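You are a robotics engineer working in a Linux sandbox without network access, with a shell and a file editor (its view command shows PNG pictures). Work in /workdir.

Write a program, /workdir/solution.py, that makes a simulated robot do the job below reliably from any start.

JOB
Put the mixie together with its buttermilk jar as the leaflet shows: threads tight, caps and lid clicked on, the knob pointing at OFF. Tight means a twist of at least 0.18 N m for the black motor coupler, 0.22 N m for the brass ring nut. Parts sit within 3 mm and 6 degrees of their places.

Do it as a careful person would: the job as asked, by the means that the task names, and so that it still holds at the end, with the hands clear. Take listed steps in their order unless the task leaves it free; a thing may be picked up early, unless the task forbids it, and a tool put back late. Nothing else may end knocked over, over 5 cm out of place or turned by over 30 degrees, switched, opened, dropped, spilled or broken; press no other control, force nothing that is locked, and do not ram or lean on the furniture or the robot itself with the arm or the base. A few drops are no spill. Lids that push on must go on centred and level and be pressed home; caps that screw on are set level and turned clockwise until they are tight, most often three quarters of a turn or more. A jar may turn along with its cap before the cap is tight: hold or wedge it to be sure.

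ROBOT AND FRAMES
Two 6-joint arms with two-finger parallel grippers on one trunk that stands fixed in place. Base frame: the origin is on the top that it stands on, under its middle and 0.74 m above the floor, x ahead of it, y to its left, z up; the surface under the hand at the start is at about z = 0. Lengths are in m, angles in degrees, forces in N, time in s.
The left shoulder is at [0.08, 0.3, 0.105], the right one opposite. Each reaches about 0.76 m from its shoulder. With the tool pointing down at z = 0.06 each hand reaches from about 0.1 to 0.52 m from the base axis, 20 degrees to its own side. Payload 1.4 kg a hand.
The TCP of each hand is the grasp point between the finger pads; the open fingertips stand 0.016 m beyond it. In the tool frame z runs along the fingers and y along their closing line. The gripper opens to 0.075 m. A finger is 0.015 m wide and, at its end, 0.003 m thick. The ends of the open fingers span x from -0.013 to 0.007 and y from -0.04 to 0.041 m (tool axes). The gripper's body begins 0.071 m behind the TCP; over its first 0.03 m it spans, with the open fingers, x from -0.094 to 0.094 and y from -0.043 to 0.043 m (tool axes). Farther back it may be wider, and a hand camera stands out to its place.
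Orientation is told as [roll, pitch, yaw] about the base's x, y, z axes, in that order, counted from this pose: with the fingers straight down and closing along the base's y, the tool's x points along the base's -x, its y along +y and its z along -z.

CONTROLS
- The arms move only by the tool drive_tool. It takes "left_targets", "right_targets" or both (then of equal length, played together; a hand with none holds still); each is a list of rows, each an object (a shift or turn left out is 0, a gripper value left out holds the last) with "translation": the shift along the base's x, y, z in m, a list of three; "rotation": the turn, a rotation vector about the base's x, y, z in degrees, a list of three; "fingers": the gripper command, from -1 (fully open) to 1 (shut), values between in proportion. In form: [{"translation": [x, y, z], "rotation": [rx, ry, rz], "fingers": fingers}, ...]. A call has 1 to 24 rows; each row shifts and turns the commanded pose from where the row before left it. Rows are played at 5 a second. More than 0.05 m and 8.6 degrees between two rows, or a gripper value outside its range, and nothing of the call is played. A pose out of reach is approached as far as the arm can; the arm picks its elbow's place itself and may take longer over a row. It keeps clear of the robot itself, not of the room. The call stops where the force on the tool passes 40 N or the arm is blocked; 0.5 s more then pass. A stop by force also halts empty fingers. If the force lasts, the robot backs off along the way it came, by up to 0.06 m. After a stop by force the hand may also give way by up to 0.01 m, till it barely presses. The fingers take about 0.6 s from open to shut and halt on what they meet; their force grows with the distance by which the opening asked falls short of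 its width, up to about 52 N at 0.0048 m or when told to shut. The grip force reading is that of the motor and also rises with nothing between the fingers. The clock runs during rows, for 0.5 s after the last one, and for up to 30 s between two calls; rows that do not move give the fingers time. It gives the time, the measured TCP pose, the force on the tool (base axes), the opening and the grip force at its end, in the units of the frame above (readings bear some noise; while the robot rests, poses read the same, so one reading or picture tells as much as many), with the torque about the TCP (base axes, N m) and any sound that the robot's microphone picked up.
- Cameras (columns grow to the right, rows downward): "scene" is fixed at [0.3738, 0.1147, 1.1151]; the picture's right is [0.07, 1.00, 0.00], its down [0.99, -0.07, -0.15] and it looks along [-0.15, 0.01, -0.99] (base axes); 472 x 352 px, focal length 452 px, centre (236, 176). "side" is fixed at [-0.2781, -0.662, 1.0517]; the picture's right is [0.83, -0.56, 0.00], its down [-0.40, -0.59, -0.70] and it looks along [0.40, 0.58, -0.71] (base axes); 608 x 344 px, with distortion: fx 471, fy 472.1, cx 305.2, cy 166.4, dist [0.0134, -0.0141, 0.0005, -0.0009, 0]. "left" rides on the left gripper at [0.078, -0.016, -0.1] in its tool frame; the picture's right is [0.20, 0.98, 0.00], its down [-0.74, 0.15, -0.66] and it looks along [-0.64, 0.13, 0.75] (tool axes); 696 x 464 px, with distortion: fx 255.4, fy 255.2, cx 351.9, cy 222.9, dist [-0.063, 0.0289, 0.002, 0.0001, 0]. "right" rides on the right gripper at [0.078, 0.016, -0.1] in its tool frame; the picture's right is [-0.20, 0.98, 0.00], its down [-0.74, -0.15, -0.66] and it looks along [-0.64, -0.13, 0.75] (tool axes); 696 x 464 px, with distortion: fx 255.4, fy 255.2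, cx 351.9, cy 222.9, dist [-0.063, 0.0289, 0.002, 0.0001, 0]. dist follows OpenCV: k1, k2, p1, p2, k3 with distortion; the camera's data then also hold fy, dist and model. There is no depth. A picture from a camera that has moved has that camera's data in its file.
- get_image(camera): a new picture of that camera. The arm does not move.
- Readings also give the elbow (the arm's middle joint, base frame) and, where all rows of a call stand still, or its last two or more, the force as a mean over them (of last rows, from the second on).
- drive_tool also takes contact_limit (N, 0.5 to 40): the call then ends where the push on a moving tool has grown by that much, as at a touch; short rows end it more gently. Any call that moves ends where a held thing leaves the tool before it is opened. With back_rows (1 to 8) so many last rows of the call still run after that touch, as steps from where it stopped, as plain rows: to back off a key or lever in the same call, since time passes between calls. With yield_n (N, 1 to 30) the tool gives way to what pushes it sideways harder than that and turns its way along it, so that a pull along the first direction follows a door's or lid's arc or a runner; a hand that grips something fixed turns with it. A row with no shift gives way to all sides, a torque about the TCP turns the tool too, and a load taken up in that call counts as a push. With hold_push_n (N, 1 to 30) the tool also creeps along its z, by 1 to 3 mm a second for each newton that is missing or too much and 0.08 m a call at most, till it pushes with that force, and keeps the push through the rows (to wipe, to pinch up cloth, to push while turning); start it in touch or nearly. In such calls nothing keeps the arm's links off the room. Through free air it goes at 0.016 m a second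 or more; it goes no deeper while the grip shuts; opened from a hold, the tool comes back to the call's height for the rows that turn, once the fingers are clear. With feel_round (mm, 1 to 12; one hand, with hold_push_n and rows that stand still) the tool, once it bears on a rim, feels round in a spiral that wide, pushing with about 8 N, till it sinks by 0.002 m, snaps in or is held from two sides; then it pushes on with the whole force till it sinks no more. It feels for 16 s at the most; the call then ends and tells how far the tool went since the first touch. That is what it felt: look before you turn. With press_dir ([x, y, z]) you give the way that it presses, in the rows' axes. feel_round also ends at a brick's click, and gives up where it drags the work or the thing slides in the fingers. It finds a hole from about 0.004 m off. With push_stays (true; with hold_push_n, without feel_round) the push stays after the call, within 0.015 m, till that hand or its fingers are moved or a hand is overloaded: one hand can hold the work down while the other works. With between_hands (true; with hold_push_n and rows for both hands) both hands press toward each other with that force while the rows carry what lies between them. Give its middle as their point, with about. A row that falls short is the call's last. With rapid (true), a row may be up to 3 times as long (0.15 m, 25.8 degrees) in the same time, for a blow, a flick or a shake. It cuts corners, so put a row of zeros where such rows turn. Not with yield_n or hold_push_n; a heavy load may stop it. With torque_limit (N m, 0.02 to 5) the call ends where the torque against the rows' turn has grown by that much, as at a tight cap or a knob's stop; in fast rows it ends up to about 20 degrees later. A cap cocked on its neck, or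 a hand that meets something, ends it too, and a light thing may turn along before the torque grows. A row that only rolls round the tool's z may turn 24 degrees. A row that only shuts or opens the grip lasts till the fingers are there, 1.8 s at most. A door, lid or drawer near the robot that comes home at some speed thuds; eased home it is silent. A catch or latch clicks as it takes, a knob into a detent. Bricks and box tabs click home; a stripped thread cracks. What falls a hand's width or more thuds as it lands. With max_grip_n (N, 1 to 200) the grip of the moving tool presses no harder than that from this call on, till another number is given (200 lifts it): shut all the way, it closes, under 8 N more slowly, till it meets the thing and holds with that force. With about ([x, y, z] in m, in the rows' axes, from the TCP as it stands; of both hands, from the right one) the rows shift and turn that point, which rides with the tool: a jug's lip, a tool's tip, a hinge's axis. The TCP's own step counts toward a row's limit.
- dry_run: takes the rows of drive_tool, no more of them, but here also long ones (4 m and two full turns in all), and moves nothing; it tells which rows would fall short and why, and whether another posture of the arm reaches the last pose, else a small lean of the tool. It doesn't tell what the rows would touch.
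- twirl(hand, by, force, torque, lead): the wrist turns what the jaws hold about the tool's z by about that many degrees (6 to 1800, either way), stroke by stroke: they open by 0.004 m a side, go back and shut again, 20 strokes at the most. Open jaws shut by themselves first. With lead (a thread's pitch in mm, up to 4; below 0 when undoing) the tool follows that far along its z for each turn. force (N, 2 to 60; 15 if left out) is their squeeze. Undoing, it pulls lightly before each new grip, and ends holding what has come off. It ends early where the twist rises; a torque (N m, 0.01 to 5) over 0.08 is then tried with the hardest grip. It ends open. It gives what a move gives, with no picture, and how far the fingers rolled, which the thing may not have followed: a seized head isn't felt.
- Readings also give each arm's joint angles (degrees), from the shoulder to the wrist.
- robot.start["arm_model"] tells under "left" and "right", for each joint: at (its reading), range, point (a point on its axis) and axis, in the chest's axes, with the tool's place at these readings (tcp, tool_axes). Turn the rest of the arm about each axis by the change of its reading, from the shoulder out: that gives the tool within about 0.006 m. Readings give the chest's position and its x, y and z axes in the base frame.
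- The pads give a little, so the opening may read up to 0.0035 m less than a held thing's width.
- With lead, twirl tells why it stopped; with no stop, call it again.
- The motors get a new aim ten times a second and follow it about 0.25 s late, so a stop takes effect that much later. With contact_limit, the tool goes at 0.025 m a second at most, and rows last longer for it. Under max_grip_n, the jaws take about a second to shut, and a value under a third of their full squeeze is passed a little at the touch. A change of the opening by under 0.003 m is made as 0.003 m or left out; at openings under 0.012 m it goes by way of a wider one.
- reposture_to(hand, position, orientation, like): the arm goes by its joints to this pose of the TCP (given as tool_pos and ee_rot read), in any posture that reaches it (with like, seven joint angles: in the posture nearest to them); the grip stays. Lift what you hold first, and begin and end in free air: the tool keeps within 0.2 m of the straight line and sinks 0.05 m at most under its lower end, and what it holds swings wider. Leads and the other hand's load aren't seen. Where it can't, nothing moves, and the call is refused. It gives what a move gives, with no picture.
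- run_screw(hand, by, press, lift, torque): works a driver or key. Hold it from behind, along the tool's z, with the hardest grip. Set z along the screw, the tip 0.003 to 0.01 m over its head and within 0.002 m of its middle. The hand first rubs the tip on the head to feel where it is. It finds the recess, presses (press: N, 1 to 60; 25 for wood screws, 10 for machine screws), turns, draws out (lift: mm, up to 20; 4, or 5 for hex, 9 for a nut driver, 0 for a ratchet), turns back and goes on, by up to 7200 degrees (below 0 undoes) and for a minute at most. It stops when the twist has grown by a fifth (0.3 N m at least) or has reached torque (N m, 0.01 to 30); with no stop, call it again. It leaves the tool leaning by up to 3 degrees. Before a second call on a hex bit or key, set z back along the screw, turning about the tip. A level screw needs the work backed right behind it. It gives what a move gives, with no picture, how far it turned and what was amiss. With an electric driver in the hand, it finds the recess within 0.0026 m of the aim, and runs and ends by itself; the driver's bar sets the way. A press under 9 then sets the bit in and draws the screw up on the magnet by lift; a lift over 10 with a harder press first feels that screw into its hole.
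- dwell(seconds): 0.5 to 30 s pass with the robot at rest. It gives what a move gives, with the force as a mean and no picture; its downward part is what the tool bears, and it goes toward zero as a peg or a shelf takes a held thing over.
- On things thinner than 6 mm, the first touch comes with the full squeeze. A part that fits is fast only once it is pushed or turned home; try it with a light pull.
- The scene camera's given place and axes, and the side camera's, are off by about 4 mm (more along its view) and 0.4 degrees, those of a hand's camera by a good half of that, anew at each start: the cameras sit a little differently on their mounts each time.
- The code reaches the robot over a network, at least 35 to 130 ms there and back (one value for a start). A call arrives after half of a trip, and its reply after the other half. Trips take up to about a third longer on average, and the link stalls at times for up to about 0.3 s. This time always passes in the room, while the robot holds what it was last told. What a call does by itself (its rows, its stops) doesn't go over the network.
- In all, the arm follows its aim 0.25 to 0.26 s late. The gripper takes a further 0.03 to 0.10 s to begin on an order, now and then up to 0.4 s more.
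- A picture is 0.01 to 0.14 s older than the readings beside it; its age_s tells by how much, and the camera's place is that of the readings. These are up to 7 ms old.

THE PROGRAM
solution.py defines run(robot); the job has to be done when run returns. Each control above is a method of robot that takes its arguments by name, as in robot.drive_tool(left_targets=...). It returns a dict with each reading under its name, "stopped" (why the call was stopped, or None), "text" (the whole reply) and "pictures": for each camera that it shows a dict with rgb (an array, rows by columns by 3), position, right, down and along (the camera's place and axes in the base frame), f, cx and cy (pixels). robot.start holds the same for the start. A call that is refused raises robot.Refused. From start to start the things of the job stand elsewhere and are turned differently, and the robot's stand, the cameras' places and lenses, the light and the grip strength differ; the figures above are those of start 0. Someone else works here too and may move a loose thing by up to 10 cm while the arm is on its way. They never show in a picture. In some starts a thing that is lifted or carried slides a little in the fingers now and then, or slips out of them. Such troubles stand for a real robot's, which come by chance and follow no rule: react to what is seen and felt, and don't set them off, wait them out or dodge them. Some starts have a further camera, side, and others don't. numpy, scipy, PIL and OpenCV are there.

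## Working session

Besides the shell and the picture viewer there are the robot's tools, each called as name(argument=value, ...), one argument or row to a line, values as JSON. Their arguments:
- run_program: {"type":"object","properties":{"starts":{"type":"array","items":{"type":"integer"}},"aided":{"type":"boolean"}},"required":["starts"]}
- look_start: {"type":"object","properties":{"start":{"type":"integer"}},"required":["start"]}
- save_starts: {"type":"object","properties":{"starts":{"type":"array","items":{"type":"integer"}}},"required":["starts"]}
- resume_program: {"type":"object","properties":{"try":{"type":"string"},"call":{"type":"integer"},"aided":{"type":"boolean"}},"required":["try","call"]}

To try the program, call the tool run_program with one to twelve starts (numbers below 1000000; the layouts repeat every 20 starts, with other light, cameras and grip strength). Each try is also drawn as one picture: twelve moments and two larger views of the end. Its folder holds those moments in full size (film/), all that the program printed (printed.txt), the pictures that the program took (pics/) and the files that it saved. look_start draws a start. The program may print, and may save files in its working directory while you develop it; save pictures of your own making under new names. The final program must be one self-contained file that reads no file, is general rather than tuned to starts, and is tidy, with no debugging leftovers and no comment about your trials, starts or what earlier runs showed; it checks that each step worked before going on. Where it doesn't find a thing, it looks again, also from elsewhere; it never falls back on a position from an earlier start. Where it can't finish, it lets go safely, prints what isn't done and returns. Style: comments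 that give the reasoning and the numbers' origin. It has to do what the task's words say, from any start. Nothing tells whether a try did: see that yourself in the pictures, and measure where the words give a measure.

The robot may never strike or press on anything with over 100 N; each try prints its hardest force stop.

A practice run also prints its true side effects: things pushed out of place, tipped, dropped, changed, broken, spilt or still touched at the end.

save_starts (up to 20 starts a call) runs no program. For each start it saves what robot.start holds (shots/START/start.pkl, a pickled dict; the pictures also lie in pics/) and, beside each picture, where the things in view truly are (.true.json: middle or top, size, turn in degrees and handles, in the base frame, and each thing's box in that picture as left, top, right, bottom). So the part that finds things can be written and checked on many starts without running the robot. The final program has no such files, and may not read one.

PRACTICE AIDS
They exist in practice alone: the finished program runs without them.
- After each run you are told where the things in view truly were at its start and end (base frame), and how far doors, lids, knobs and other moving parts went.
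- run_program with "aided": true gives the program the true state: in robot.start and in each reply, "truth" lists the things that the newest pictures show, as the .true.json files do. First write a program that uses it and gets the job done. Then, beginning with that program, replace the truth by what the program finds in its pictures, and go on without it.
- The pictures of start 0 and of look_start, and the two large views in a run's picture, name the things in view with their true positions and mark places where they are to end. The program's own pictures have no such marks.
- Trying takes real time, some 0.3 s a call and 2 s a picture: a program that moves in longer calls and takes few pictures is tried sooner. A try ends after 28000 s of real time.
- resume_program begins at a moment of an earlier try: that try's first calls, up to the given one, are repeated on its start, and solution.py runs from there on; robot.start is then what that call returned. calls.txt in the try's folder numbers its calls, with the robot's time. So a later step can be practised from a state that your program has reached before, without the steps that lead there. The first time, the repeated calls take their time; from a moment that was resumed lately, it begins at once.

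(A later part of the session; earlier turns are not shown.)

View /workdir/pics/t.png

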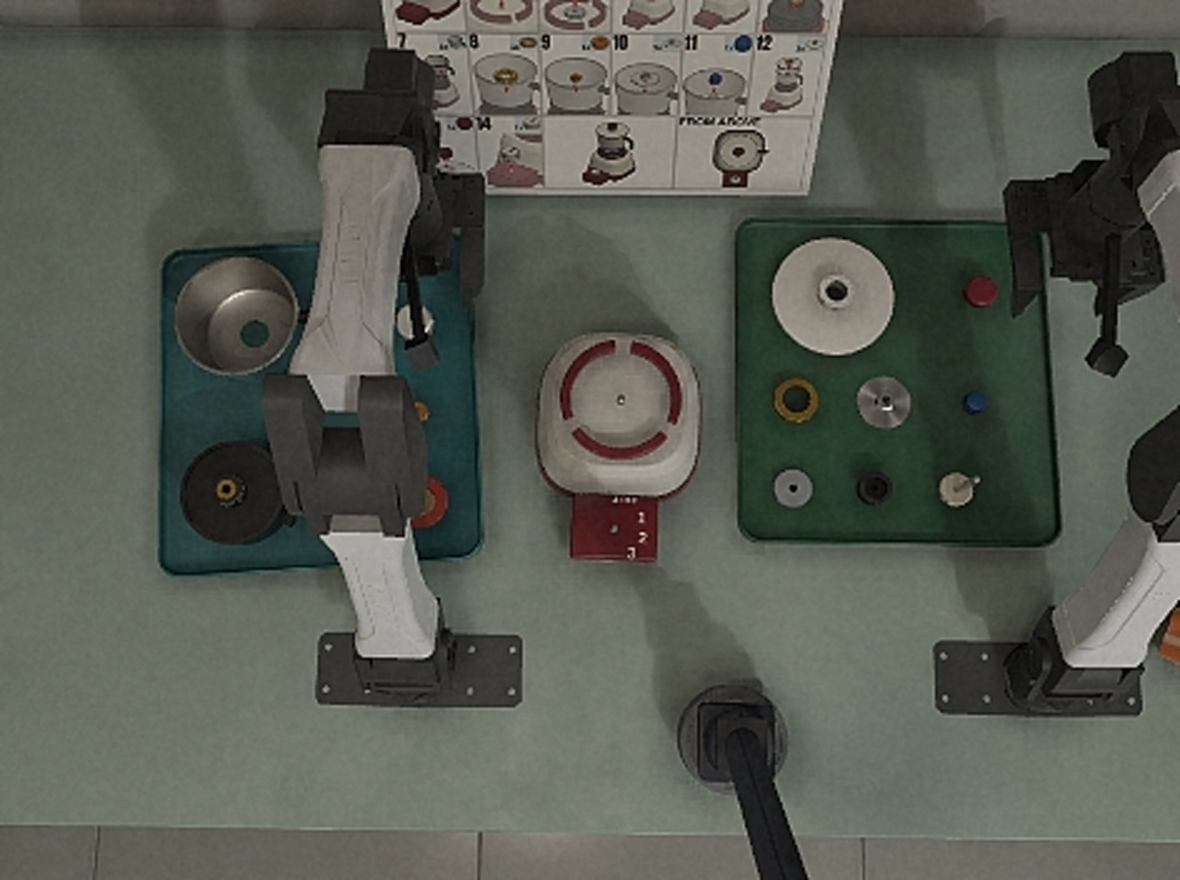

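```bash
cd /workdir; cat > dev/cam.py <<'EOF'
import numpy as np, cv2
def KD(c): return np.array([[c['f'],0,c['cx']],[0,c.get('fy',c['f']),c['cy']],[0,0,1.]]), np.array(c.get('dist',[0]*5),float)
def RC(c):
    M=np.array([c['right'],c['down'],c['along']],float).T
    u,_,vt=np.linalg.svd(M); return u@vt
def ray(c,uv):
    K,D=KD(c); n=cv2.undistortPoints(np.array(uv,float).reshape(-1,1,2),K,D).reshape(-1,2)
    d=np.c_[n,np.ones(len(n))]@RC(c).T
    return (d/np.linalg.norm(d,axis=1,keepdims=True)).squeeze()
def onz(c,uv,z):
    d=ray(c,uv); p=np.array(c['position']); return p+d*((z-p[2])/d[...,2])[...,None]
def proj(c,P):
    K,D=KD(c); Q=(np.array(P,float).reshape(-1,3)-c['position'])@RC(c)
    return cv2.projectPoints(Q,np.zeros(3),np.zeros(3),K,D)[0].squeeze()
def tri(obs):
    A=np.zeros((3,3));b=np.zeros(3)
    for c,uv in obs:
        d=ray(c,uv);M=np.eye(3)-np.outer(d,d);A+=M;b+=M@c['position']
    return np.linalg.solve(A,b)
EOF
python3 -c "
import sys,pickle; sys.path.insert(0,'dev')
from cam import *
s=pickle.load(open('shots/9/start.pkl','rb'))['pictures']
br=onz(s['scene'],[808/2.5,193/2.5],0); print(br)
bl=onz(s['side'],[752/2.5,335/2.5],0); print(bl)
for uv,y in (([848/2.5,79/2.5],bl[1]),([1209/2.5,194/2.5],br[1])):
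    d=ray(s['side'],uv);p=s['side']['position'];print(p+d*(y-p[1])/d[1])
print(onz(s['scene'],[733/2.5,738/2.5],0.05))
"
```

```text
[ 0.56220373 -0.08655046  0.        ]
[0.56144799 0.33821092 0.        ]
[0.70731818 0.33821092 0.26035002]
[ 0.70562308 -0.08655046  0.2627786 ]
[0.00213174 0.00400452 0.05      ]
```

```bash
cd /workdir; cat > dev/lib0.py <<'EOF'
import numpy as np, pickle, time
from scipy.spatial.transform import Rotation as Rot
R0=np.diag([-1.,1,-1])
def E(r,p,y): return Rot.from_euler('xyz',[r,p,y],degrees=True).as_matrix()@R0
class Arm:
    def __init__(s,robot,h):
        s.r=robot; s.h=h; s.take(robot.start); s.cp=s.p.copy(); s.cR=s.R.copy()
    def take(s,o):
        s.o=o; s.p=np.array(o[s.h+'_tool_pos']); s.R=E(*o[s.h+'_ee_rot'])
    def go(s,p,R=None,f=None,step=0.03,extra=0,**kw):
        p=np.array(p,float); R=s.cR if R is None else R
        rv=Rot.from_matrix(R@s.cR.T).as_rotvec(degrees=True); d=p-s.cp
        n=int(max(1,np.ceil(np.linalg.norm(d)/step),np.ceil(np.linalg.norm(rv)/8)))
        rows=[dict(translation=(d/n).tolist(),rotation=(rv/n).tolist()) for _ in range(n)]+[dict(translation=[0,0,0]) for _ in range(extra)]
        if f is not None:
            for r in rows: r['fingers']=f
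        for i in range(0,len(rows),24):
            o=s.r.drive_tool(**{s.h+'_targets':rows[i:i+24]},**kw)
        s.take(o); s.cp=p; s.cR=R
        print(s.h,'cmd',p.round(4),'err',((s.p-p)*1000).round(1),Rot.from_matrix(s.R@R.T).as_rotvec(degrees=True).round(1),'q',o[s.h+'_joint angles'],'F',o[s.h+'_wrist_force'],'gap',o[s.h+'_finger_gap'],o['stopped'])
        return o
EOF
cat dev/lib0.py > solution.py; cat >> solution.py <<'EOF'
def run(robot):
    L=Arm(robot,'left')
    o=L.go([0.40,0.3,0.25],E(0,-40,0))
    print(o['text']); print(o.keys(), o['pictures'].keys())
    for s,ys in ((0.26,(0.25,0.11,-0.03)),(0.17,(-0.03,0.11,0.25)),(0.09,(0.25,0.11,-0.03))):
        for y in ys:
            L.go([0.56+0.49*s-0.87*0.035,y,0.87*s+0.49*0.035],E(0,-55 if s>0.2 else -45,0))
            o=robot.get_image(camera='left')
    print(o['text']); print(o.keys(), o.get('truth'))
EOF
```

```text
(no output)
```

run_program(
  starts=[9],
  aided=true,
)

```text
start 9: the program ran to its end; ended at 17 s after 19 calls; force stops 0; side effects: none; picture: runs/002_start9/film.png
truly, at the start (base frame, m): mixie motor middle [0.277, 0.11, 0.059], turned -92.0 degrees; grey drip shield middle [0.242, -0.065, 0.008], turned -90.0 degrees; jar spindle middle [0.242, -0.225, 0.042], turned -90.0 degrees; black jar foot middle [0.227, 0.48, 0.037], turned -85.0 degrees; red seal middle [0.223, 0.304, 0.015], turned -85.0 degrees; steel mixie jar middle [0.396, 0.462, 0.038], turned -85.0 degrees; orange spacer middle [0.313, 0.311, 0.016], turned -85.0 degrees; wavy whipper middle [0.332, -0.16, 0.01], turned -90.0 degrees; black motor coupler middle [0.242, -0.145, 0.014], turned -90.0 degrees; brass ring nut middle [0.332, -0.07, 0.01], turned -90.0 degrees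; blue spindle cap middle [0.332, -0.25, 0.013], turned -90.0 degrees; white jar lid middle [0.442, -0.11, 0.018], turned -90.0 degrees; red lid stopper middle [0.447, -0.26, 0.015], turned -90.0 degrees; speed knob middle [0.408, 0.318, 0.013], turned -85.0 degrees; teal tray middle [0.325, 0.412, 0.011], turned -85.0 degrees; dark green tray middle [0.357, -0.17, 0.007], turned -90.0 degrees
truly, at the end (base frame, m): mixie motor middle [0.277, 0.11, 0.059], turned -92.0 degrees; grey drip shield middle [0.242, -0.065, 0.008], turned -90.0 degrees; jar spindle middle [0.242, -0.225, 0.042], turned -90.0 degrees; black jar foot middle [0.227, 0.48, 0.037], turned -85.0 degrees; red seal middle [0.223, 0.304, 0.015], turned -85.0 degrees; steel mixie jar middle [0.396, 0.462, 0.038], turned -85.0 degrees; orange spacer middle [0.313, 0.311, 0.016], turned -85.0 degrees; wavy whipper middle [0.332, -0.16, 0.01], turned -90.0 degrees; black motor coupler middle [0.242, -0.145, 0.014], turned -90.0 degrees; brass ring nut middle [0.332, -0.07, 0.01], turned -90.0 degrees; blue spindle cap middle [0.332, -0.25, 0.013], turned -90.0 degrees; white jar lid middle [0.442, -0.11, 0.018], turned -90.0 degrees; red lid stopper middle [0.447, -0.26, 0.015], turned -90.0 degrees; speed knob middle [0.408, 0.318, 0.013], turned -85.0 degrees; mixie leaflet middle [0.65, 0.123, 0.133], turned -90.0 degrees; dark green tray middle [0.357, -0.17, 0.007], turned -90.0 degrees
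4.5  -0.5] [-0.1 -0.8 -0.3] q [13.9, 26.1, 0.0, 88.5, 20.4, 99.6, 9.7] F [-7.9, 2.3, -2.4] gap 0.0751 None
taken
dict_keys(['stopped', 'text', 'taken', 'truth', 'pictures']) [{'name': 'mixie motor', 'centre': [0.277, 0.11, 0.059], 'size': [0.164, 0.224, 0.117], 'yaw': -92.0, 'tilt': 0, 'foot_top_z': [0.0, 0.117]}, {'name': 'grey drip shield', 'centre': [0.242, -0.065, 0.008], 'size': [0.038, 0.038, 0.008], 'yaw': -90.0, 'tilt': 0, 'foot_top_z': [0.004, 0.012]}, {'name': 'jar spindle', 'centre': [0.242, -0.225, 0.042], 'size': [0.032, 0.032, 0.076], 'yaw': -90.0, 'tilt': 0, 'foot_top_z': [0.004, 0.08]}, {'name': 'black jar foot', 'centre': [0.227, 0.48, 0.037], 'size': [0.1, 0.105, 0.065], 'yaw': -85.0, 'tilt': 0, 'foot_top_z': [0.004, 0.069]}, {'name': 'red seal', 'centre': [0.223, 0.304, 0.015], 'size': [0.052, 0.052, 0.005], 'yaw': -85.0, 'tilt': 0, 'foot_top_z': [0.012, 0.017]}, {'name': 'steel mixie jar', 'centre': [0.396, 0.462, 0.038], 'size': [0.162, 0.12, 0.068], 'yaw': -85.0, 'tilt': 0, 'foot_top_z': [0.004, 0.072]}, {'name': 'orange spacer', 'centre': [0.313, 0.311, 0.016], 'size': [0.02, 0.02, 0.008], 'yaw': -85.0, 'tilt': 0, 'foot_top_z': [0.012, 0.02]}, {'name': 'wavy whipper', 'centre': [0.332, -0.16, 0.01], 'size': [0.054, 0.054, 0.012], 'yaw': -90.0, 'tilt': 0, 'foot_top_z': [0.004, 0.016]}, {'name': 'black motor coupler', 'centre': [0.242, -0.145, 0.014], 'size': [0.032, 0.032, 0.019], 'yaw': -90.0, 'tilt': 0, 'foot_top_z': [0.004, 0.023]}, {'name': 'brass ring nut', 'centre': [0.332, -0.07, 0.01], 'size': [0.044, 0.044, 0.011], 'yaw': -90.0, 'tilt': 0, 'foot_top_z': [0.004, 0.015]}, {'name': 'blue spindle cap', 'centre': [0.332, -0.25, 0.013], 'size': [0.022, 0.022, 0.017], 'yaw': -90.0, 'tilt': 0, 'foot_top_z': [0.004, 0.021]}, {'name': 'white jar lid',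 'centre': [0.442, -0.11, 0.018], 'size': [0.124, 0.124, 0.027], 'yaw': -90.0, 'tilt': 0, 'foot_top_z': [0.004, 0.031]}, {'name': 'red lid stopper', 'centre': [0.447, -0.26, 0.015], 'size': [0.032, 0.032, 0.021], 'yaw': -90.0, 'tilt': 0, 'foot_top_z': [0.004, 0.025]}, {'name': 'speed knob', 'centre': [0.408, 0.318, 0.013], 'size': [0.036, 0.036, 0.018], 'yaw': -85.0, 'tilt': 0, 'foot_top_z': [0.004, 0.022]}, {'name': 'mixie leaflet', 'centre': [0.65, 0.123, 0.133], 'size': [0.42, 0.193, 0.265], 'yaw': -90.0, 'tilt': 0, 'foot_top_z': [0.0, 0.265]}, {'name': 'dark green tray', 'centre': [0.357, -0.17, 0.007], 'size': [0.32, 0.34, 0.014], 'yaw': -90.0, 'tilt': 0, 'foot_top_z': [0.0, 0.014]}]
```

```bash
cd /workdir; ls runs runs/*/ runs/*/pics runs/*/film; cut -c1-400 runs/002_start9/printed.txt; head -5 runs/002_start9/calls.txt | cut -c1-300
```

```text
runs:
002_start9

runs/002_start9/:
calls.txt
film
film.png
pics
printed.txt
solution.py

runs/002_start9/film:
00_0s.png
01_0s.png
02_5s.png
03_5s.png
04_5s.png
05_11s.png
06_11s.png
07_16s.png
08_16s.png
09_16s.png
10_17s.png
11_17s.png

runs/002_start9/pics:
000_left.json
000_left.png
000_right.json
000_right.png
000_scene.json
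000_scene.png
000_side.json
000_side.png
003_left.json
003_left.png
006_left.json
006_left.png
008_left.json
008_left.png
010_left.json
010_left.png
012_left.json
012_left.png
015_left.json
015_left.png
017_left.json
017_left.png
019_left.json
019_left.png
022_left.json
022_left.png
left cmd [0.4  0.3  0.25] err [ 0.  -0.7 -1.4] [-0.2  0.4 -0.2] q [-0.1, -7.2, 0.0, 88.9, 58.7, 89.6, -0.1] F [0.7, -1.4, -0.1] gap 0.0751 None
time: 1.8
left_tool_pos: [0.4, 0.2993, 0.2486]
left_ee_rot: [-0.3, -39.6, 0.0]
left_wrist_force: [0.7, -1.4, -0.1]
left_ft_torque: [-0.01, 0.01, 0.04]
left_finger_gap: 0.0751
left_grip_force: 0.1
left_joint angles: [-0.1, -7.2, 0.0, 88.9, 58.7, 89.6, -0.1]
left_elbow: [0.0471, 0.3, 0.367]
right_tool_pos: [0.399, -0.2967, 0.1188]
right_ee_rot: [0.3, 1.5, -0.1]
right_wrist_force: [-0.1, 0.0, 0.6]
right_ft_torque: [-0.01, -0.01, -0.02]
right_finger_gap: 0.0751
right_grip_force: 0.0
right_joint angles: [0.4, 26.5, 0.0, 73.5, 81.5, 89.7, 0.5]
right_elbow: [0.1978, -0.2991, 0.341]
left joints allow a turn about the tool's z of: [120.0, -120.0]
chest position: [-0.0002, 0.0001, 0.105]
chest axes: [[1.0, 0.0, 0.0], [0.0, 1.0, 0.0], [0.0, 0.0, 1.0]]
dict_keys(['stopped', 'text', 'time', 'left_tool_pos', 'left_ee_rot', 'left_wrist_force', 'left_ft_torque', 'left_finger_gap', 'left_grip_force', 'left_joint angles', 'left_elbow', 'right_tool_pos', 'right_ee_rot', 'right_wrist_force', 'right_ft_torque', 'right_finger_gap', 'right_grip_force', 'right_joint angles', 'right_elbow', "left joints allow a turn about the tool's z of", 'chest position', 
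left cmd [0.657  0.25   0.2434] err [2.9 0.9 5.2] [-0.3 -1.3 -0.1] q [5.7, 46.6, 0.0, 25.5, 51.7, 94.5, 3.3] F [0.2, 0.5, 0.7] gap 0.0751 None
left cmd [0.657  0.11   0.2434] err [ -0.6 101.5  -0.7] [-0.2 -0.4 -0.4] q [10.2, 51.3, 0.0, 17.1, 56.6, 97.9, 5.7] F [-3.8, 1.7, -1.0] gap 0.0751 None
left cmd [ 0.657  -0.03    0.2434] err [ -3.  225.4   1.8] [-0.3 -0.8 -0.1] q [12.2, 52.3, 0.0, 14.7, 57.7, 99.8, 7.0] F [-0.6, 0.3, -0.3] gap 0.0751 None
left cmd [ 0.6129 -0.03    0.165 ] err [ -2.  227.1  -7.6] [ 0.4 -0.   0.1] q [12.6, 36.1, 0.0, 58.4, 41.2, 99.3, 8.8] F [11.3, -2.7, 2.2] gap 0.0751 None
left cmd [0.6129 0.11   0.165 ] err [ -2.7 225.6  -7.8] [-0.   0.   0.2] q [-4.4, 32.7, 0.0, 63.9, 38.5, 87.1, -3.0] F [-8.6, -0.8, -4.1] gap 0.0751 None
left cmd [0.6129 0.25   0.165 ] err [ -2.1 224.    0.6] [ 0.3 -1.   0.1] q [-20.6, 42.5, 0.0, 46.0, 47.3, 75.6, -14.7] F [-12.1, -4.8, -5.0] gap 0.0751 None
left cmd [0.5737 0.25   0.0954] err [ -1.3 224.9  -5.6] [-0.1 -0.2  0.1] q [-22.3, 32.0, 0.0, 80.1, 24.9, 74.4, -16.0] F [5.9, 2.5, 1.6] gap 0.0751 None
left cmd [0.5737 0.11   0.0954] err [ -2.2 224.4  -5.4] [-0.1 -0.1 -0.3] q [-4.7, 24.1, 0.0, 92.4, 18.6, 86.4, -3.5] F [2.0, 0.0, -0.5] gap 0.0751 None
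left cmd [ 0.5737 -0.03    0.0954] err [ -1.7 224.5  -0.5] [-0.1 -0.8 -0.3] q [13.9, 26.1, 0.0, 88.5, 20.4, 99.6, 9.7] F [-7.9, 2.3, -2.4] gap 0.0751 None
taken
dict_keys(['stopped', 'text', 'taken', 'truth', 'pictures']) [{'name': 'mixie motor', 'centre': [0.277, 0.11, 0.059], 'size': [0.164, 0.224, 0.117], 'yaw': -92.0, 'tilt': 0, 'foot_top_z': [0.0, 0.117]}, {'name': 'grey drip shield', 'centre': [0.242, -0.065, 0.008], 'size': [0.038, 0.038, 0.008], 'yaw': -90.0, 'tilt': 0, 'foot_top_z': [0.004, 0.012]}, {'name': 'jar spindle', 'centre': [0.242, -0.22
1 1.8 s drive_tool
2 4.2 s drive_tool
3 4.4 s get_image
4 5.4 s drive_tool
5 5.6 s get_image
```

View /workdir/runs/002_start9/film.png

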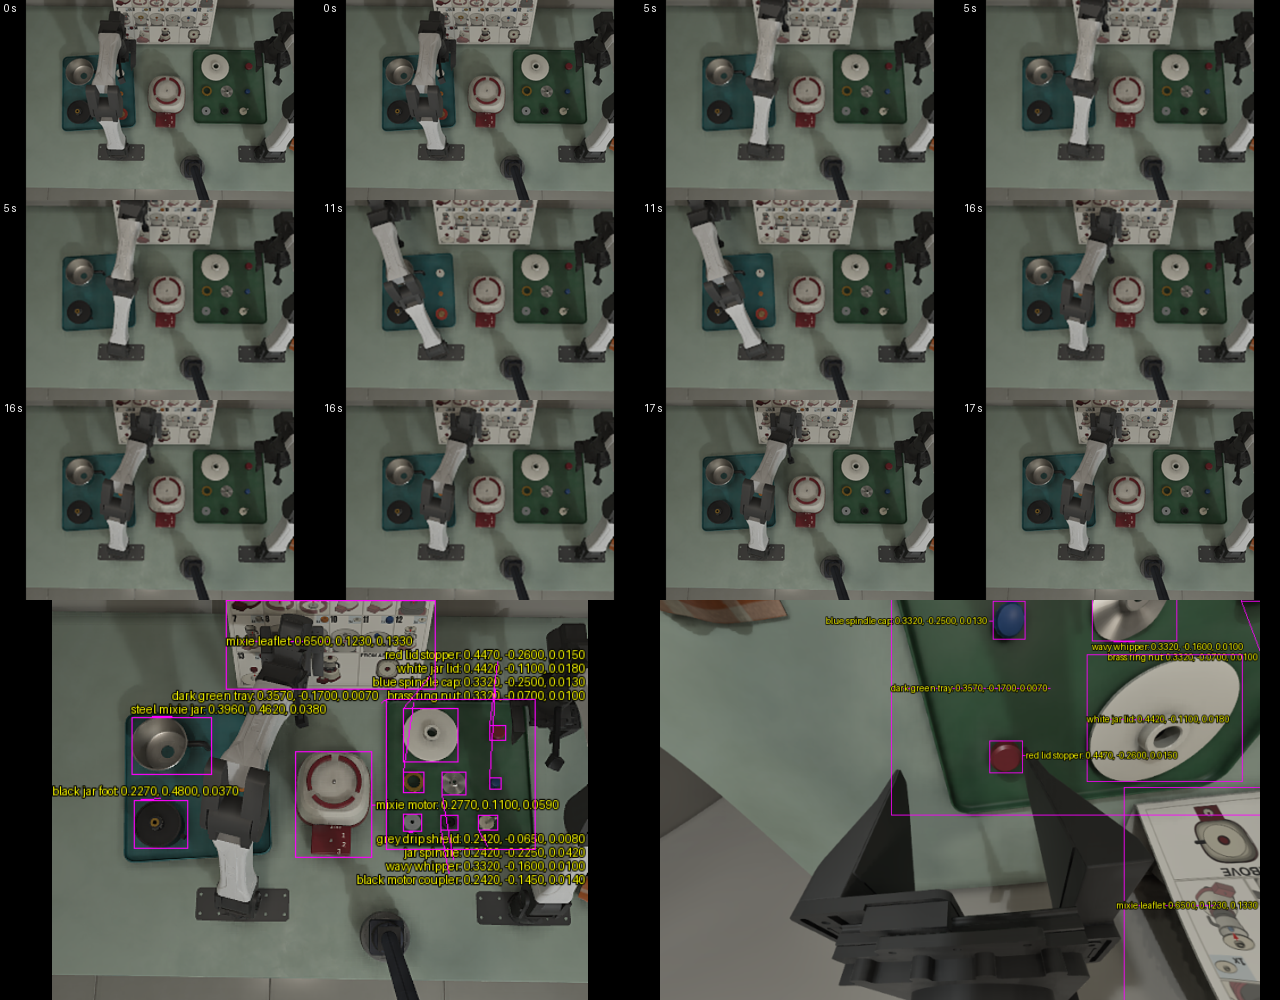

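```bash
cd /workdir; python3 -c "
import cv2,numpy as np
a=[cv2.imread(f'runs/002_start9/pics/{n}_left.png')[::-1,::-1] for n in ('003','008','010','022')]
cv2.imwrite('pics/t.png',np.vstack([np.hstack(a[:2]),np.hstack(a[2:])]))"
```

```text
(no output)
```

View /workdir/pics/t.png

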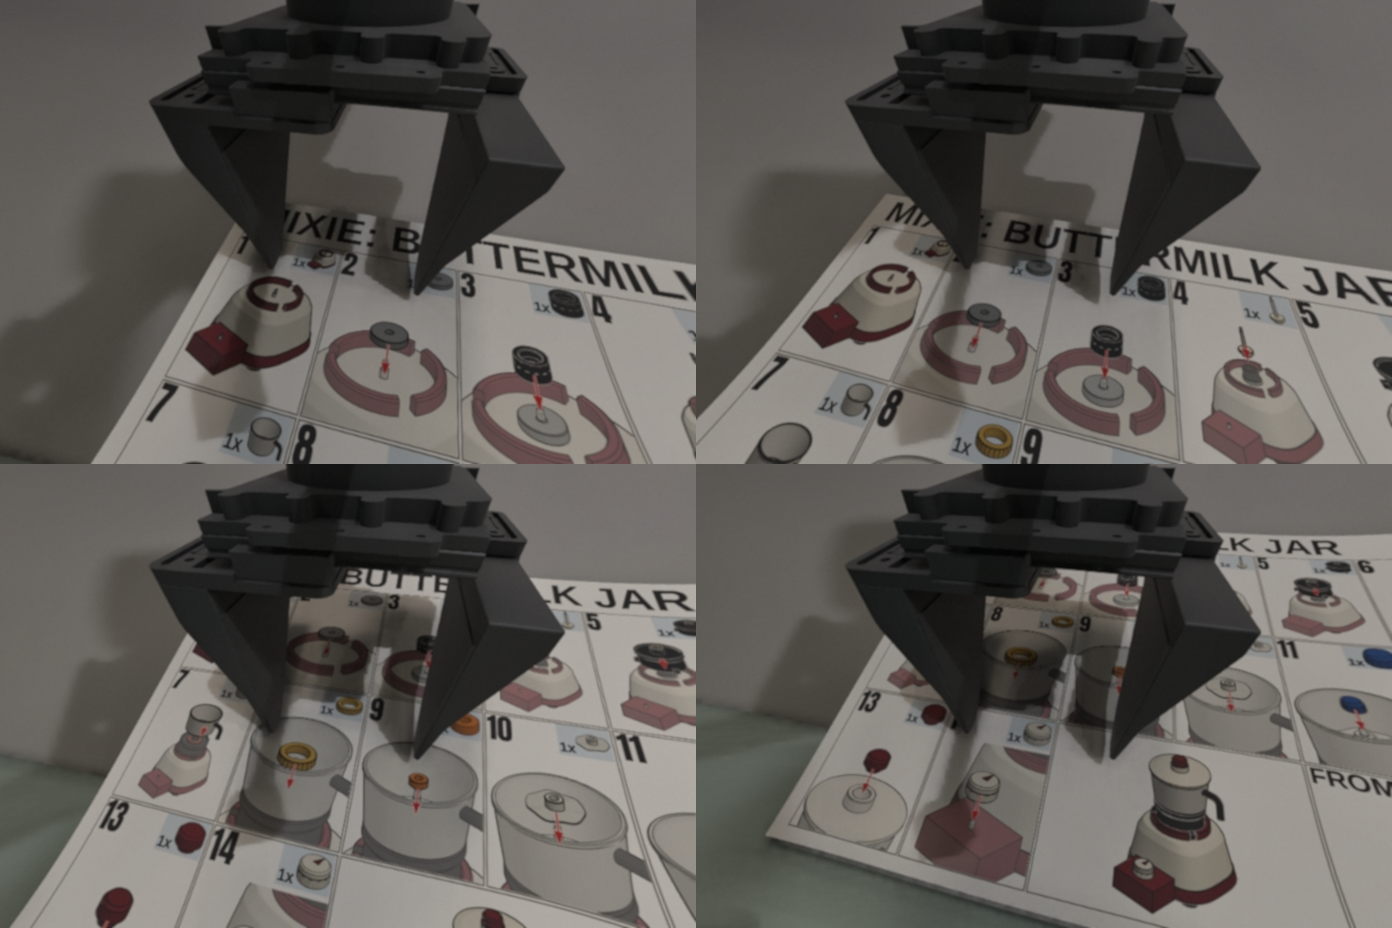

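```bash
cd /workdir; cat dev/lib0.py > solution.py; cat >> solution.py <<'EOF'
def run(robot):
    L=Arm(robot,'left'); Rr=Arm(robot,'right')
    for A in (L,Rr):
        for z in (0.13,0.16,0.18,0.21,0.25):
            d=np.array([0.307,0.109,z])-A.cp
            o=robot.dry_run(**{A.h+'_targets':[dict(translation=d.tolist(),rotation=[0,-1.2,-38 if A is L else 58])]})
            print(A.h,z,o['text'])
    print(o)
    o=L.go([0.40,0.3,0.25],E(0,-40,0))
    o=Rr.go([0.40,-0.3,0.25],E(0,-40,0))
    for s,ys in ((0.27,(0.24,0.15)),(0.19,(0.15,0.26)),(0.10,(0.26,0.14))):
        for y in ys:
            o=L.go([0.56+0.49*s-0.87*0.035,y,0.87*s+0.49*0.035],E(0,-68,(y-0.3)*100))
            o=robot.get_image(camera='left')
    o=L.go([0.40,0.3,0.25],E(0,-40,0))
    o=Rr.go([0.50,0.0,0.27],E(0,-60,30))
    for s,ys in ((0.27,(0.06,-0.02)),(0.19,(-0.02,0.08)),(0.10,(0.0,))):
        for y in ys:
            o=Rr.go([0.56+0.49*s-0.87*0.05,y,0.87*s+0.49*0.05],E(0,-68,20))
            o=robot.get_image(camera='right')
EOF
```

```text
(no output)
```

run_program(
  starts=[9],
  aided=true,
)

```text
start 9: the program ran to its end; ended at 28 s after 36 calls; force stops 0; side effects: none; picture: runs/003_start9/film.png
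truly, at the start (base frame, m): mixie motor middle [0.277, 0.11, 0.059], turned -92.0 degrees; grey drip shield middle [0.242, -0.065, 0.008], turned -90.0 degrees; jar spindle middle [0.242, -0.225, 0.042], turned -90.0 degrees; black jar foot middle [0.227, 0.48, 0.037], turned -85.0 degrees; red seal middle [0.223, 0.304, 0.015], turned -85.0 degrees; steel mixie jar middle [0.396, 0.462, 0.038], turned -85.0 degrees; orange spacer middle [0.313, 0.311, 0.016], turned -85.0 degrees; wavy whipper middle [0.332, -0.16, 0.01], turned -90.0 degrees; black motor coupler middle [0.242, -0.145, 0.014], turned -90.0 degrees; brass ring nut middle [0.332, -0.07, 0.01], turned -90.0 degrees; blue spindle cap middle [0.332, -0.25, 0.013], turned -90.0 degrees; white jar lid middle [0.442, -0.11, 0.018], turned -90.0 degrees; red lid stopper middle [0.447, -0.26, 0.015], turned -90.0 degrees; speed knob middle [0.408, 0.318, 0.013], turned -85.0 degrees; teal tray middle [0.325, 0.412, 0.011], turned -85.0 degrees; dark green tray middle [0.357, -0.17, 0.007], turned -90.0 degrees
truly, at the end (base frame, m): mixie motor middle [0.277, 0.11, 0.059], turned -92.0 degrees; grey drip shield middle [0.242, -0.065, 0.008], turned -90.0 degrees; jar spindle middle [0.242, -0.225, 0.042], turned -90.0 degrees; black jar foot middle [0.227, 0.48, 0.037], turned -85.0 degrees; red seal middle [0.223, 0.304, 0.015], turned -85.0 degrees; steel mixie jar middle [0.396, 0.462, 0.038], turned -85.0 degrees; orange spacer middle [0.313, 0.311, 0.016], turned -85.0 degrees; wavy whipper middle [0.332, -0.16, 0.01], turned -90.0 degrees; black motor coupler middle [0.242, -0.145, 0.014], turned -90.0 degrees; brass ring nut middle [0.332, -0.07, 0.01], turned -90.0 degrees; blue spindle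 cap middle [0.332, -0.25, 0.013], turned -90.0 degrees; white jar lid middle [0.442, -0.11, 0.018], turned -90.0 degrees; red lid stopper middle [0.447, -0.26, 0.015], turned -90.0 degrees; speed knob middle [0.408, 0.318, 0.013], turned -85.0 degrees; mixie leaflet middle [0.653, 0.121, 0.133], turned -90.0 degrees; dark green tray middle [0.357, -0.17, 0.007], turned -90.0 degrees
': [0.325, 0.412, 0.011], 'size': [0.32, 0.34, 0.022], 'yaw': -85.0, 'tilt': 0, 'foot_top_z': [0.0, 0.022]}, {'name': 'dark green tray', 'centre': [0.357, -0.17, 0.007], 'size': [0.32, 0.34, 0.014], 'yaw': -90.0, 'tilt': 0, 'foot_top_z': [0.0, 0.014]}], 'pictures': {}}
left cmd [0.4  0.3  0.25] err [-0.1 -1.5 -1.4] [-0.2  0.6 -0.3] q [0.1, -7.1, 0.0, 88.7, 58.9, 89.8, 0.0] F [4.6, -0.2, 4.9] gap 0.0751 None
right cmd [ 0.4  -0.3   0.25] err [-0.2  1.7 -0.1] [0.1 0.2 0.1] q [0.3, -7.3, 0.0, 88.7, 58.8, 90.1, 0.2] F [2.3, 0.4, 2.4] gap 0.0751 None
left cmd [0.6619 0.24   0.2521] err [-0.9  2.5  0.7] [-0.   0.3  0.3] q [5.4, 29.7, 0.0, 62.6, 20.0, 89.8, 0.0] F [-9.6, 0.5, -4.0] gap 0.0751 None
left cmd [0.6619 0.15   0.2521] err [0.8 3.6 1.9] [-0.2 -0.3  0.4] q [13.4, 34.2, 0.0, 55.8, 21.7, 88.9, -0.3] F [-12.0, 1.8, -6.0] gap 0.0751 None
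left cmd [0.6226 0.15   0.1824] err [ 3.8 -0.7 10.3] [-0.4 -1.8 -0.1] q [14.8, 23.6, 0.0, 87.1, -0.5, 89.8, -0.2] F [6.2, -2.3, 3.2] gap 0.0751 None
left cmd [0.6226 0.26   0.1824] err [ 1.3 -1.5 -5.5] [ 0.1  0.4 -0.5] q [4.1, 20.3, 0.0, 93.3, -1.2, 89.6, -0.2] F [-1.3, -0.1, -2.0] gap 0.0751 None
left cmd [0.5786 0.26   0.1042] err [ 0.9  0.3 -4.5] [ 0.2  0.6 -0.4] q [4.4, 17.0, 0.0, 116.5, -20.9, 90.1, -0.1] F [3.4, 0.6, 0.2] gap 0.0751 None
left cmd [0.5786 0.14   0.1042] err [0.8 2.5 2.2] [-0.  -0.3  0.6] q [17.3, 20.4, 0.0, 110.9, -19.6, 91.8, 0.6] F [1.4, -0.7, 1.1] gap 0.0751 None
left cmd [0.4  0.3  0.25] err [-0.4  0.1 -2. ] [-0.   0.2  0.1] q [0.0, -7.5, 0.0, 89.4, 58.3, 90.1, 0.1] F [-4.6, -0.4, -5.4] gap 0.0751 None
right cmd [0.5  0.   0.27] err [-0.5 -3.2 -0.8] [-0.   0.3 -0.6] q [35.4, 18.6, 0.0, 68.3, 33.5, 95.1, 3.2] F [-5.0, -3.6, -3.0] gap 0.0751 None
right cmd [0.6488 0.06   0.2594] err [-47.3 -18.2  -1.2] [-1.2  2.6  3.5] q [34.6, 52.9, 0.0, 18.3, 44.1, 100.1, 4.6] F [2.9, 2.4, -1.3] gap 0.0751 None
right cmd [ 0.6488 -0.02    0.2594] err [-46.7 -18.7   4.7] [-0.7  1.8  2.9] q [26.5, 31.7, 0.0, 55.4, 26.9, 93.3, 1.5] F [7.3, 4.1, 3.6] gap 0.0751 None
right cmd [ 0.6096 -0.02    0.1898] err [-45.4 -18.9  -2. ] [-1.2  2.5  3.3] q [28.7, 21.7, 0.0, 87.0, 6.2, 94.9, 2.0] F [6.8, 2.0, 1.5] gap 0.0751 None
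right cmd [0.6096 0.08   0.1898] err [-47.4 -18.7   4.8] [-0.8  1.8  3.3] q [39.1, 34.5, 0.0, 66.8, 13.5, 104.4, 6.5] F [-5.6, -5.7, -3.3] gap 0.0751 None
right cmd [0.5655 0.     0.1115] err [-47.4 -18.9  -0.9] [-1.1  2.6  2.9] q [34.4, 19.7, 0.0, 107.8, -12.3, 100.4, 4.8] F [2.7, 2.9, 1.1] gap 0.0751 None
```

```bash
cd /workdir; grep -v cmd runs/003_start9/printed.txt | cut -c1-600; python3 -c "
import cv2,numpy as np,glob,json,sys
sys.path.insert(0,'dev')
from cam import *
fs=sorted(f for f in glob.glob('runs/003_start9/pics/*.png') if '000_' not in f);print(fs)
a=[cv2.imread(f)[::-1,::-1][200:] for f in fs]
a.append(a[0]*0)
cv2.imwrite('pics/t.png',np.vstack([np.hstack(a[2*i:2*i+2]) for i in range(6)]))"
```

```text
left 0.13 every row is in reach
left 0.16 every row is in reach
left 0.18 left hand would fall short: row 1 (row 1: joint 4 at its end (1 is at the shoulder); short by 0.034 m and 6.0 degrees; no clear posture reaches the last pose from here; it does with the tool turned by [2.0, -15.0, 0.0] degrees about the base axes)
left 0.21 left hand would fall short: row 1 (row 1: joint 4 at its end (1 is at the shoulder); short by 0.101 m and 16.0 degrees; no clear posture reaches the last pose from here; it does with the tool turned by [2.0, -15.0, 0.0] degrees about the base axes)
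left 0.25 left hand would fall short: row 1 (row 1: joint 4 at its end (1 is at the shoulder); short by 0.158 m and 24.0 degrees; no clear posture reaches the last pose from here; it does with the tool turned by [4.0, -30.0, 0.0] degrees about the base axes)
right 0.13 right hand would fall short: row 1 (row 1: joint 4 at its end (1 is at the shoulder); short by 0.151 m and 21.0 degrees; no clear posture reaches the last pose from here; it does with the tool turned by [13.0, -8.0, 0.0] degrees about the base axes)
right 0.16 right hand would fall short: row 1 (row 1: joint 4 at its end (1 is at the shoulder); short by 0.208 m and 29.0 degrees; no clear posture reaches the last pose from here; it does with the tool turned by [29.0, 7.0, 0.0] degrees about the base axes)
right 0.18 right hand would fall short: row 1 (row 1: joint 4 at its end (1 is at the shoulder); short by 0.233 m and 32.0 degrees; no clear posture reaches the last pose from here; it does with the tool turned by [25.0, -16.0, 0.0] degrees about the base axes)
right 0.21 right hand would fall short: row 1 (row 1: joint 4 at its end (1 is at the shoulder); short by 0.282 m and 38.0 degrees; no clear posture reaches the last pose from here; it does with the tool turned by [25.0, -16.0, 0.0] degrees about the base axes)
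right 0.25 right hand would fall short: row 1 (row 1: joint 4 at its end (1 is at the shoulder); short by 0.328 m and 44.0 degrees; no clear posture reaches the last pose from here)
{'stopped': None, 'text': 'right hand would fall short: row 1 (row 1: joint 4 at its end (1 is at the shoulder); short by 0.328 m and 44.0 degrees; no clear posture reaches the last pose from here)', 'right hand would fall short': 'row 1 (row 1: joint 4 at its end (1 is at the shoulder); short by 0.328 m and 44.0 degrees; no clear posture reaches the last pose from here)', 'truth': [{'name': 'mixie motor', 'centre': [0.277, 0.11, 0.059], 'size': [0.164, 0.224, 0.117], 'yaw': -92.0, 'tilt': 0, 'foot_top_z': [0.0, 0.117]}, {'name': 'grey drip shield', 'centre': [0.242, -0.065, 0.008], 'size': [0
['runs/003_start9/pics/015_left.png', 'runs/003_start9/pics/017_left.png', 'runs/003_start9/pics/019_left.png', 'runs/003_start9/pics/021_left.png', 'runs/003_start9/pics/024_left.png', 'runs/003_start9/pics/026_left.png', 'runs/003_start9/pics/031_right.png', 'runs/003_start9/pics/033_right.png', 'runs/003_start9/pics/035_right.png', 'runs/003_start9/pics/038_right.png', 'runs/003_start9/pics/040_right.png']
```

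View /workdir/pics/t.png

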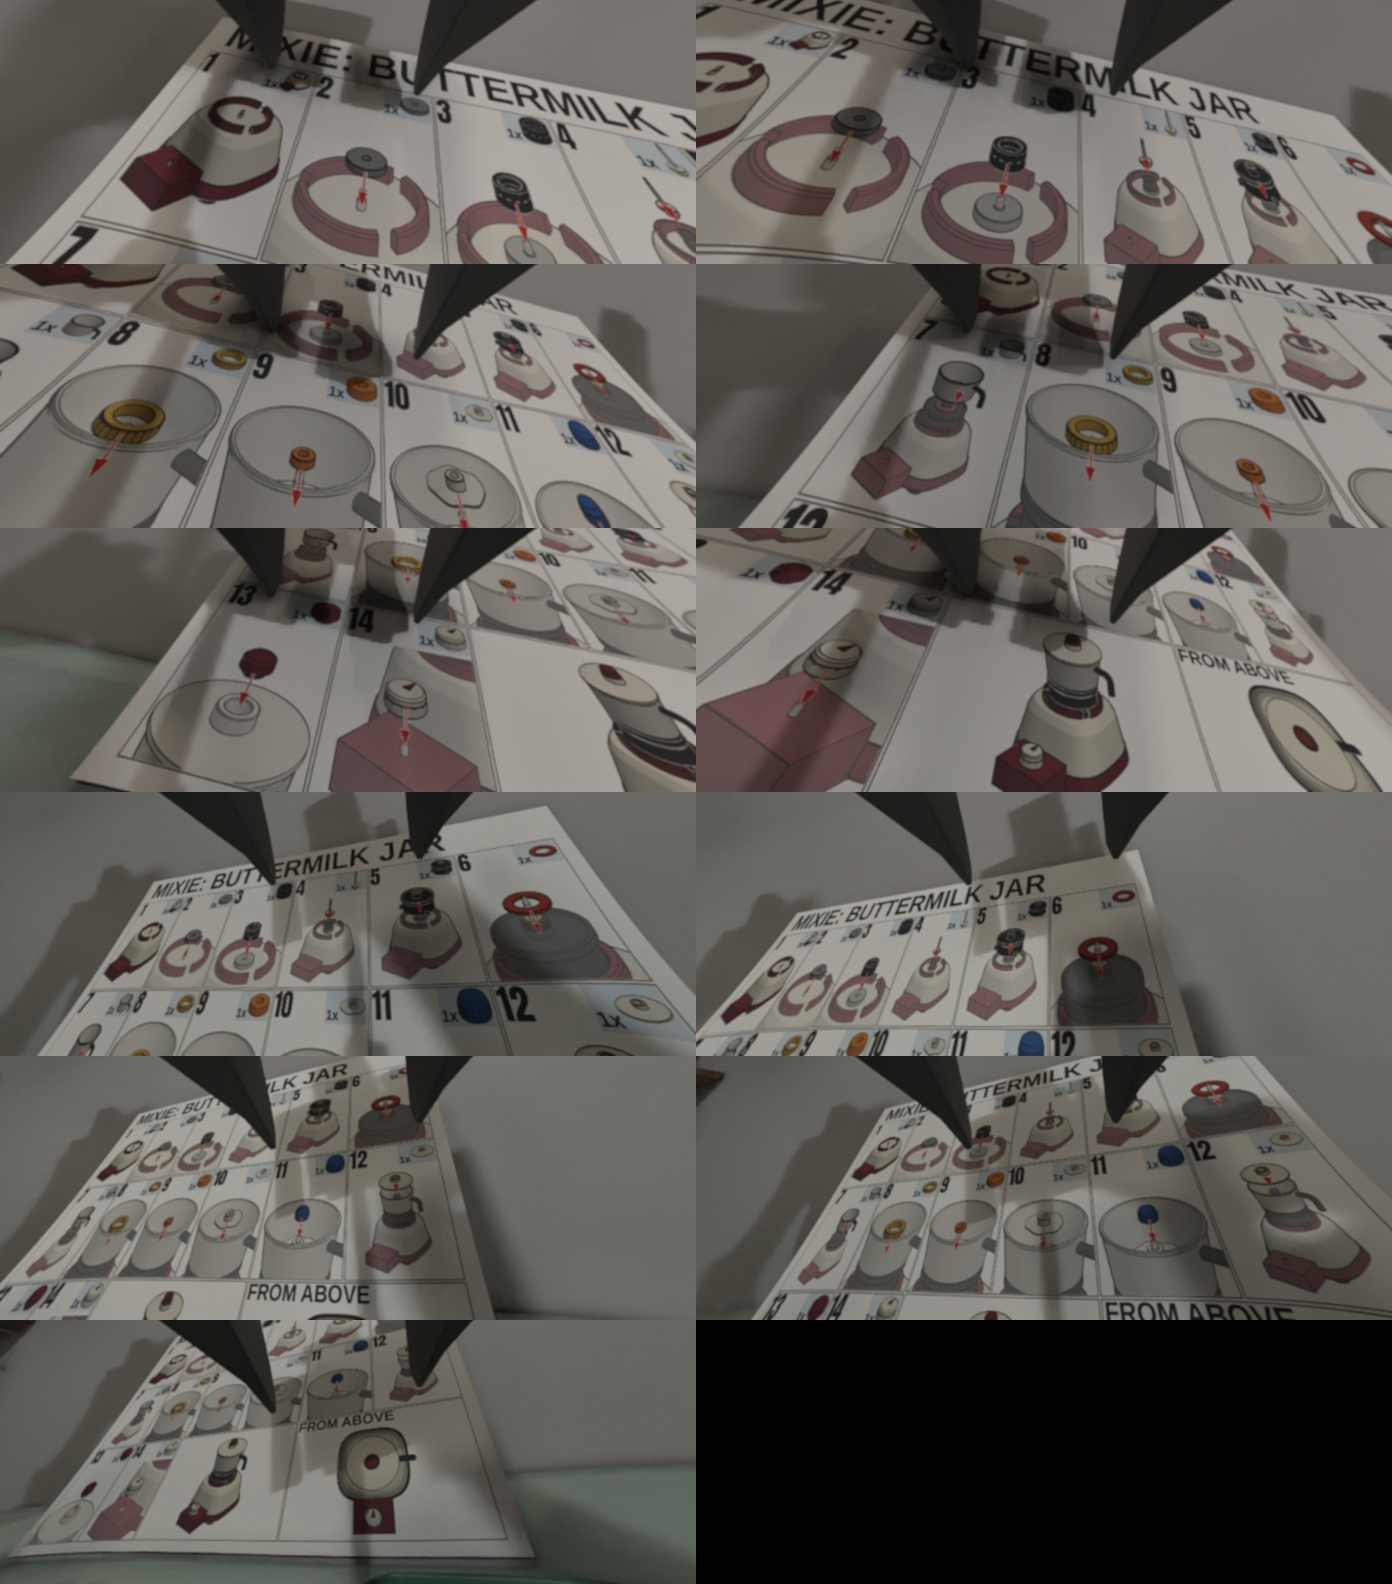

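```bash
cd /workdir
cat dev/lib0.py > solution.py; cat >> solution.py <<'EOF'
def run(robot):
    L=Arm(robot,'left'); Rr=Arm(robot,'right'); log=[]
    def rows(rs,tag,**kw):
        t=time.time()
        o=robot.drive_tool(left_targets=[dict(translation=list(map(float,r))) for r in rs],**kw)
        L.take(o); L.cp=L.cp+np.sum(rs,0)
        print(tag,'t',o['time'],'err',((L.p-L.cp)*1000).round(1),Rot.from_matrix(L.R@L.cR.T).as_rotvec(degrees=True).round(1),'q',o['left_joint angles'],'F',o['left_wrist_force'],o['left_ft_torque'])
    def pic(A):
        o=robot.get_image(camera=A.h); log.append((A.h,{k:v for k,v in A.o.items() if k!='pictures'},o['pictures'][A.h]))
    L.go([0.33,0.28,0.15],E(0,-5,-10))
    L.go([0.307,0.109,0.15],E(0,-5,-38))
    pic(L)
    for k in range(3): rows([[0,0,0]]*5,'still')
    for ax in range(3):
        e=np.eye(3)[ax]*0.001
        for k in range(6): rows([e],'+%d'%ax)
        pic(L)
        for k in range(12): rows([-e],'-%d'%ax)
        pic(L)
        for k in range(6): rows([e],'+%d'%ax)
        pic(L)
    for p,R in (([0.33,0.09,0.14],E(0,-30,-38)),([0.36,0.07,0.18],E(0,-55,-38)),([0.38,0.05,0.21],E(0,-80,-38)),([0.307,0.109,0.2],E(0,-20,-38)),([0.20,0.113,0.14],E(0,0,-10)),([0.20,0.113,0.10],E(0,0,-10)),([0.20,0.113,0.15],E(0,0,-50)),
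        ([0.25,0.304,0.15],E(0,0,0)),([0.25,0.304,0.05],E(0,0,0)),([0.35,0.31,0.04],E(0,-30,0)),([0.44,0.318,0.04],E(0,-30,0)),([0.4,0.35,0.13],E(0,-10,0)),([0.43,0.48,0.12],E(0,-10,25)),([0.3,0.48,0.12],E(0,-10,25)),([0.25,0.50,0.10],E(0,0,45)),([0.28,0.53,0.10],E(0,-45,45))):
        L.go(p,R,extra=2); pic(L)
    for p,R in (([0.26,-0.22,0.11],E(0,0,20)),([0.27,-0.2,0.11],E(0,-30,20)),([0.26,-0.13,0.11],E(0,0,0)),([0.28,-0.12,0.05],E(0,0,0)),([0.28,-0.065,0.04],E(0,-25,20)),([0.36,-0.06,0.05],E(0,-20,20)),([0.36,-0.16,0.05],E(0,-10,0)),([0.45,-0.11,0.06],E(0,-20,20)),([0.47,-0.26,0.05],E(0,-30,0)),([0.37,-0.26,0.05],E(0,-10,0))):
        Rr.go(p,R,extra=2); pic(Rr)
    pickle.dump(log,open('log.pkl','wb'))
EOF
```

```text
(no output)
```

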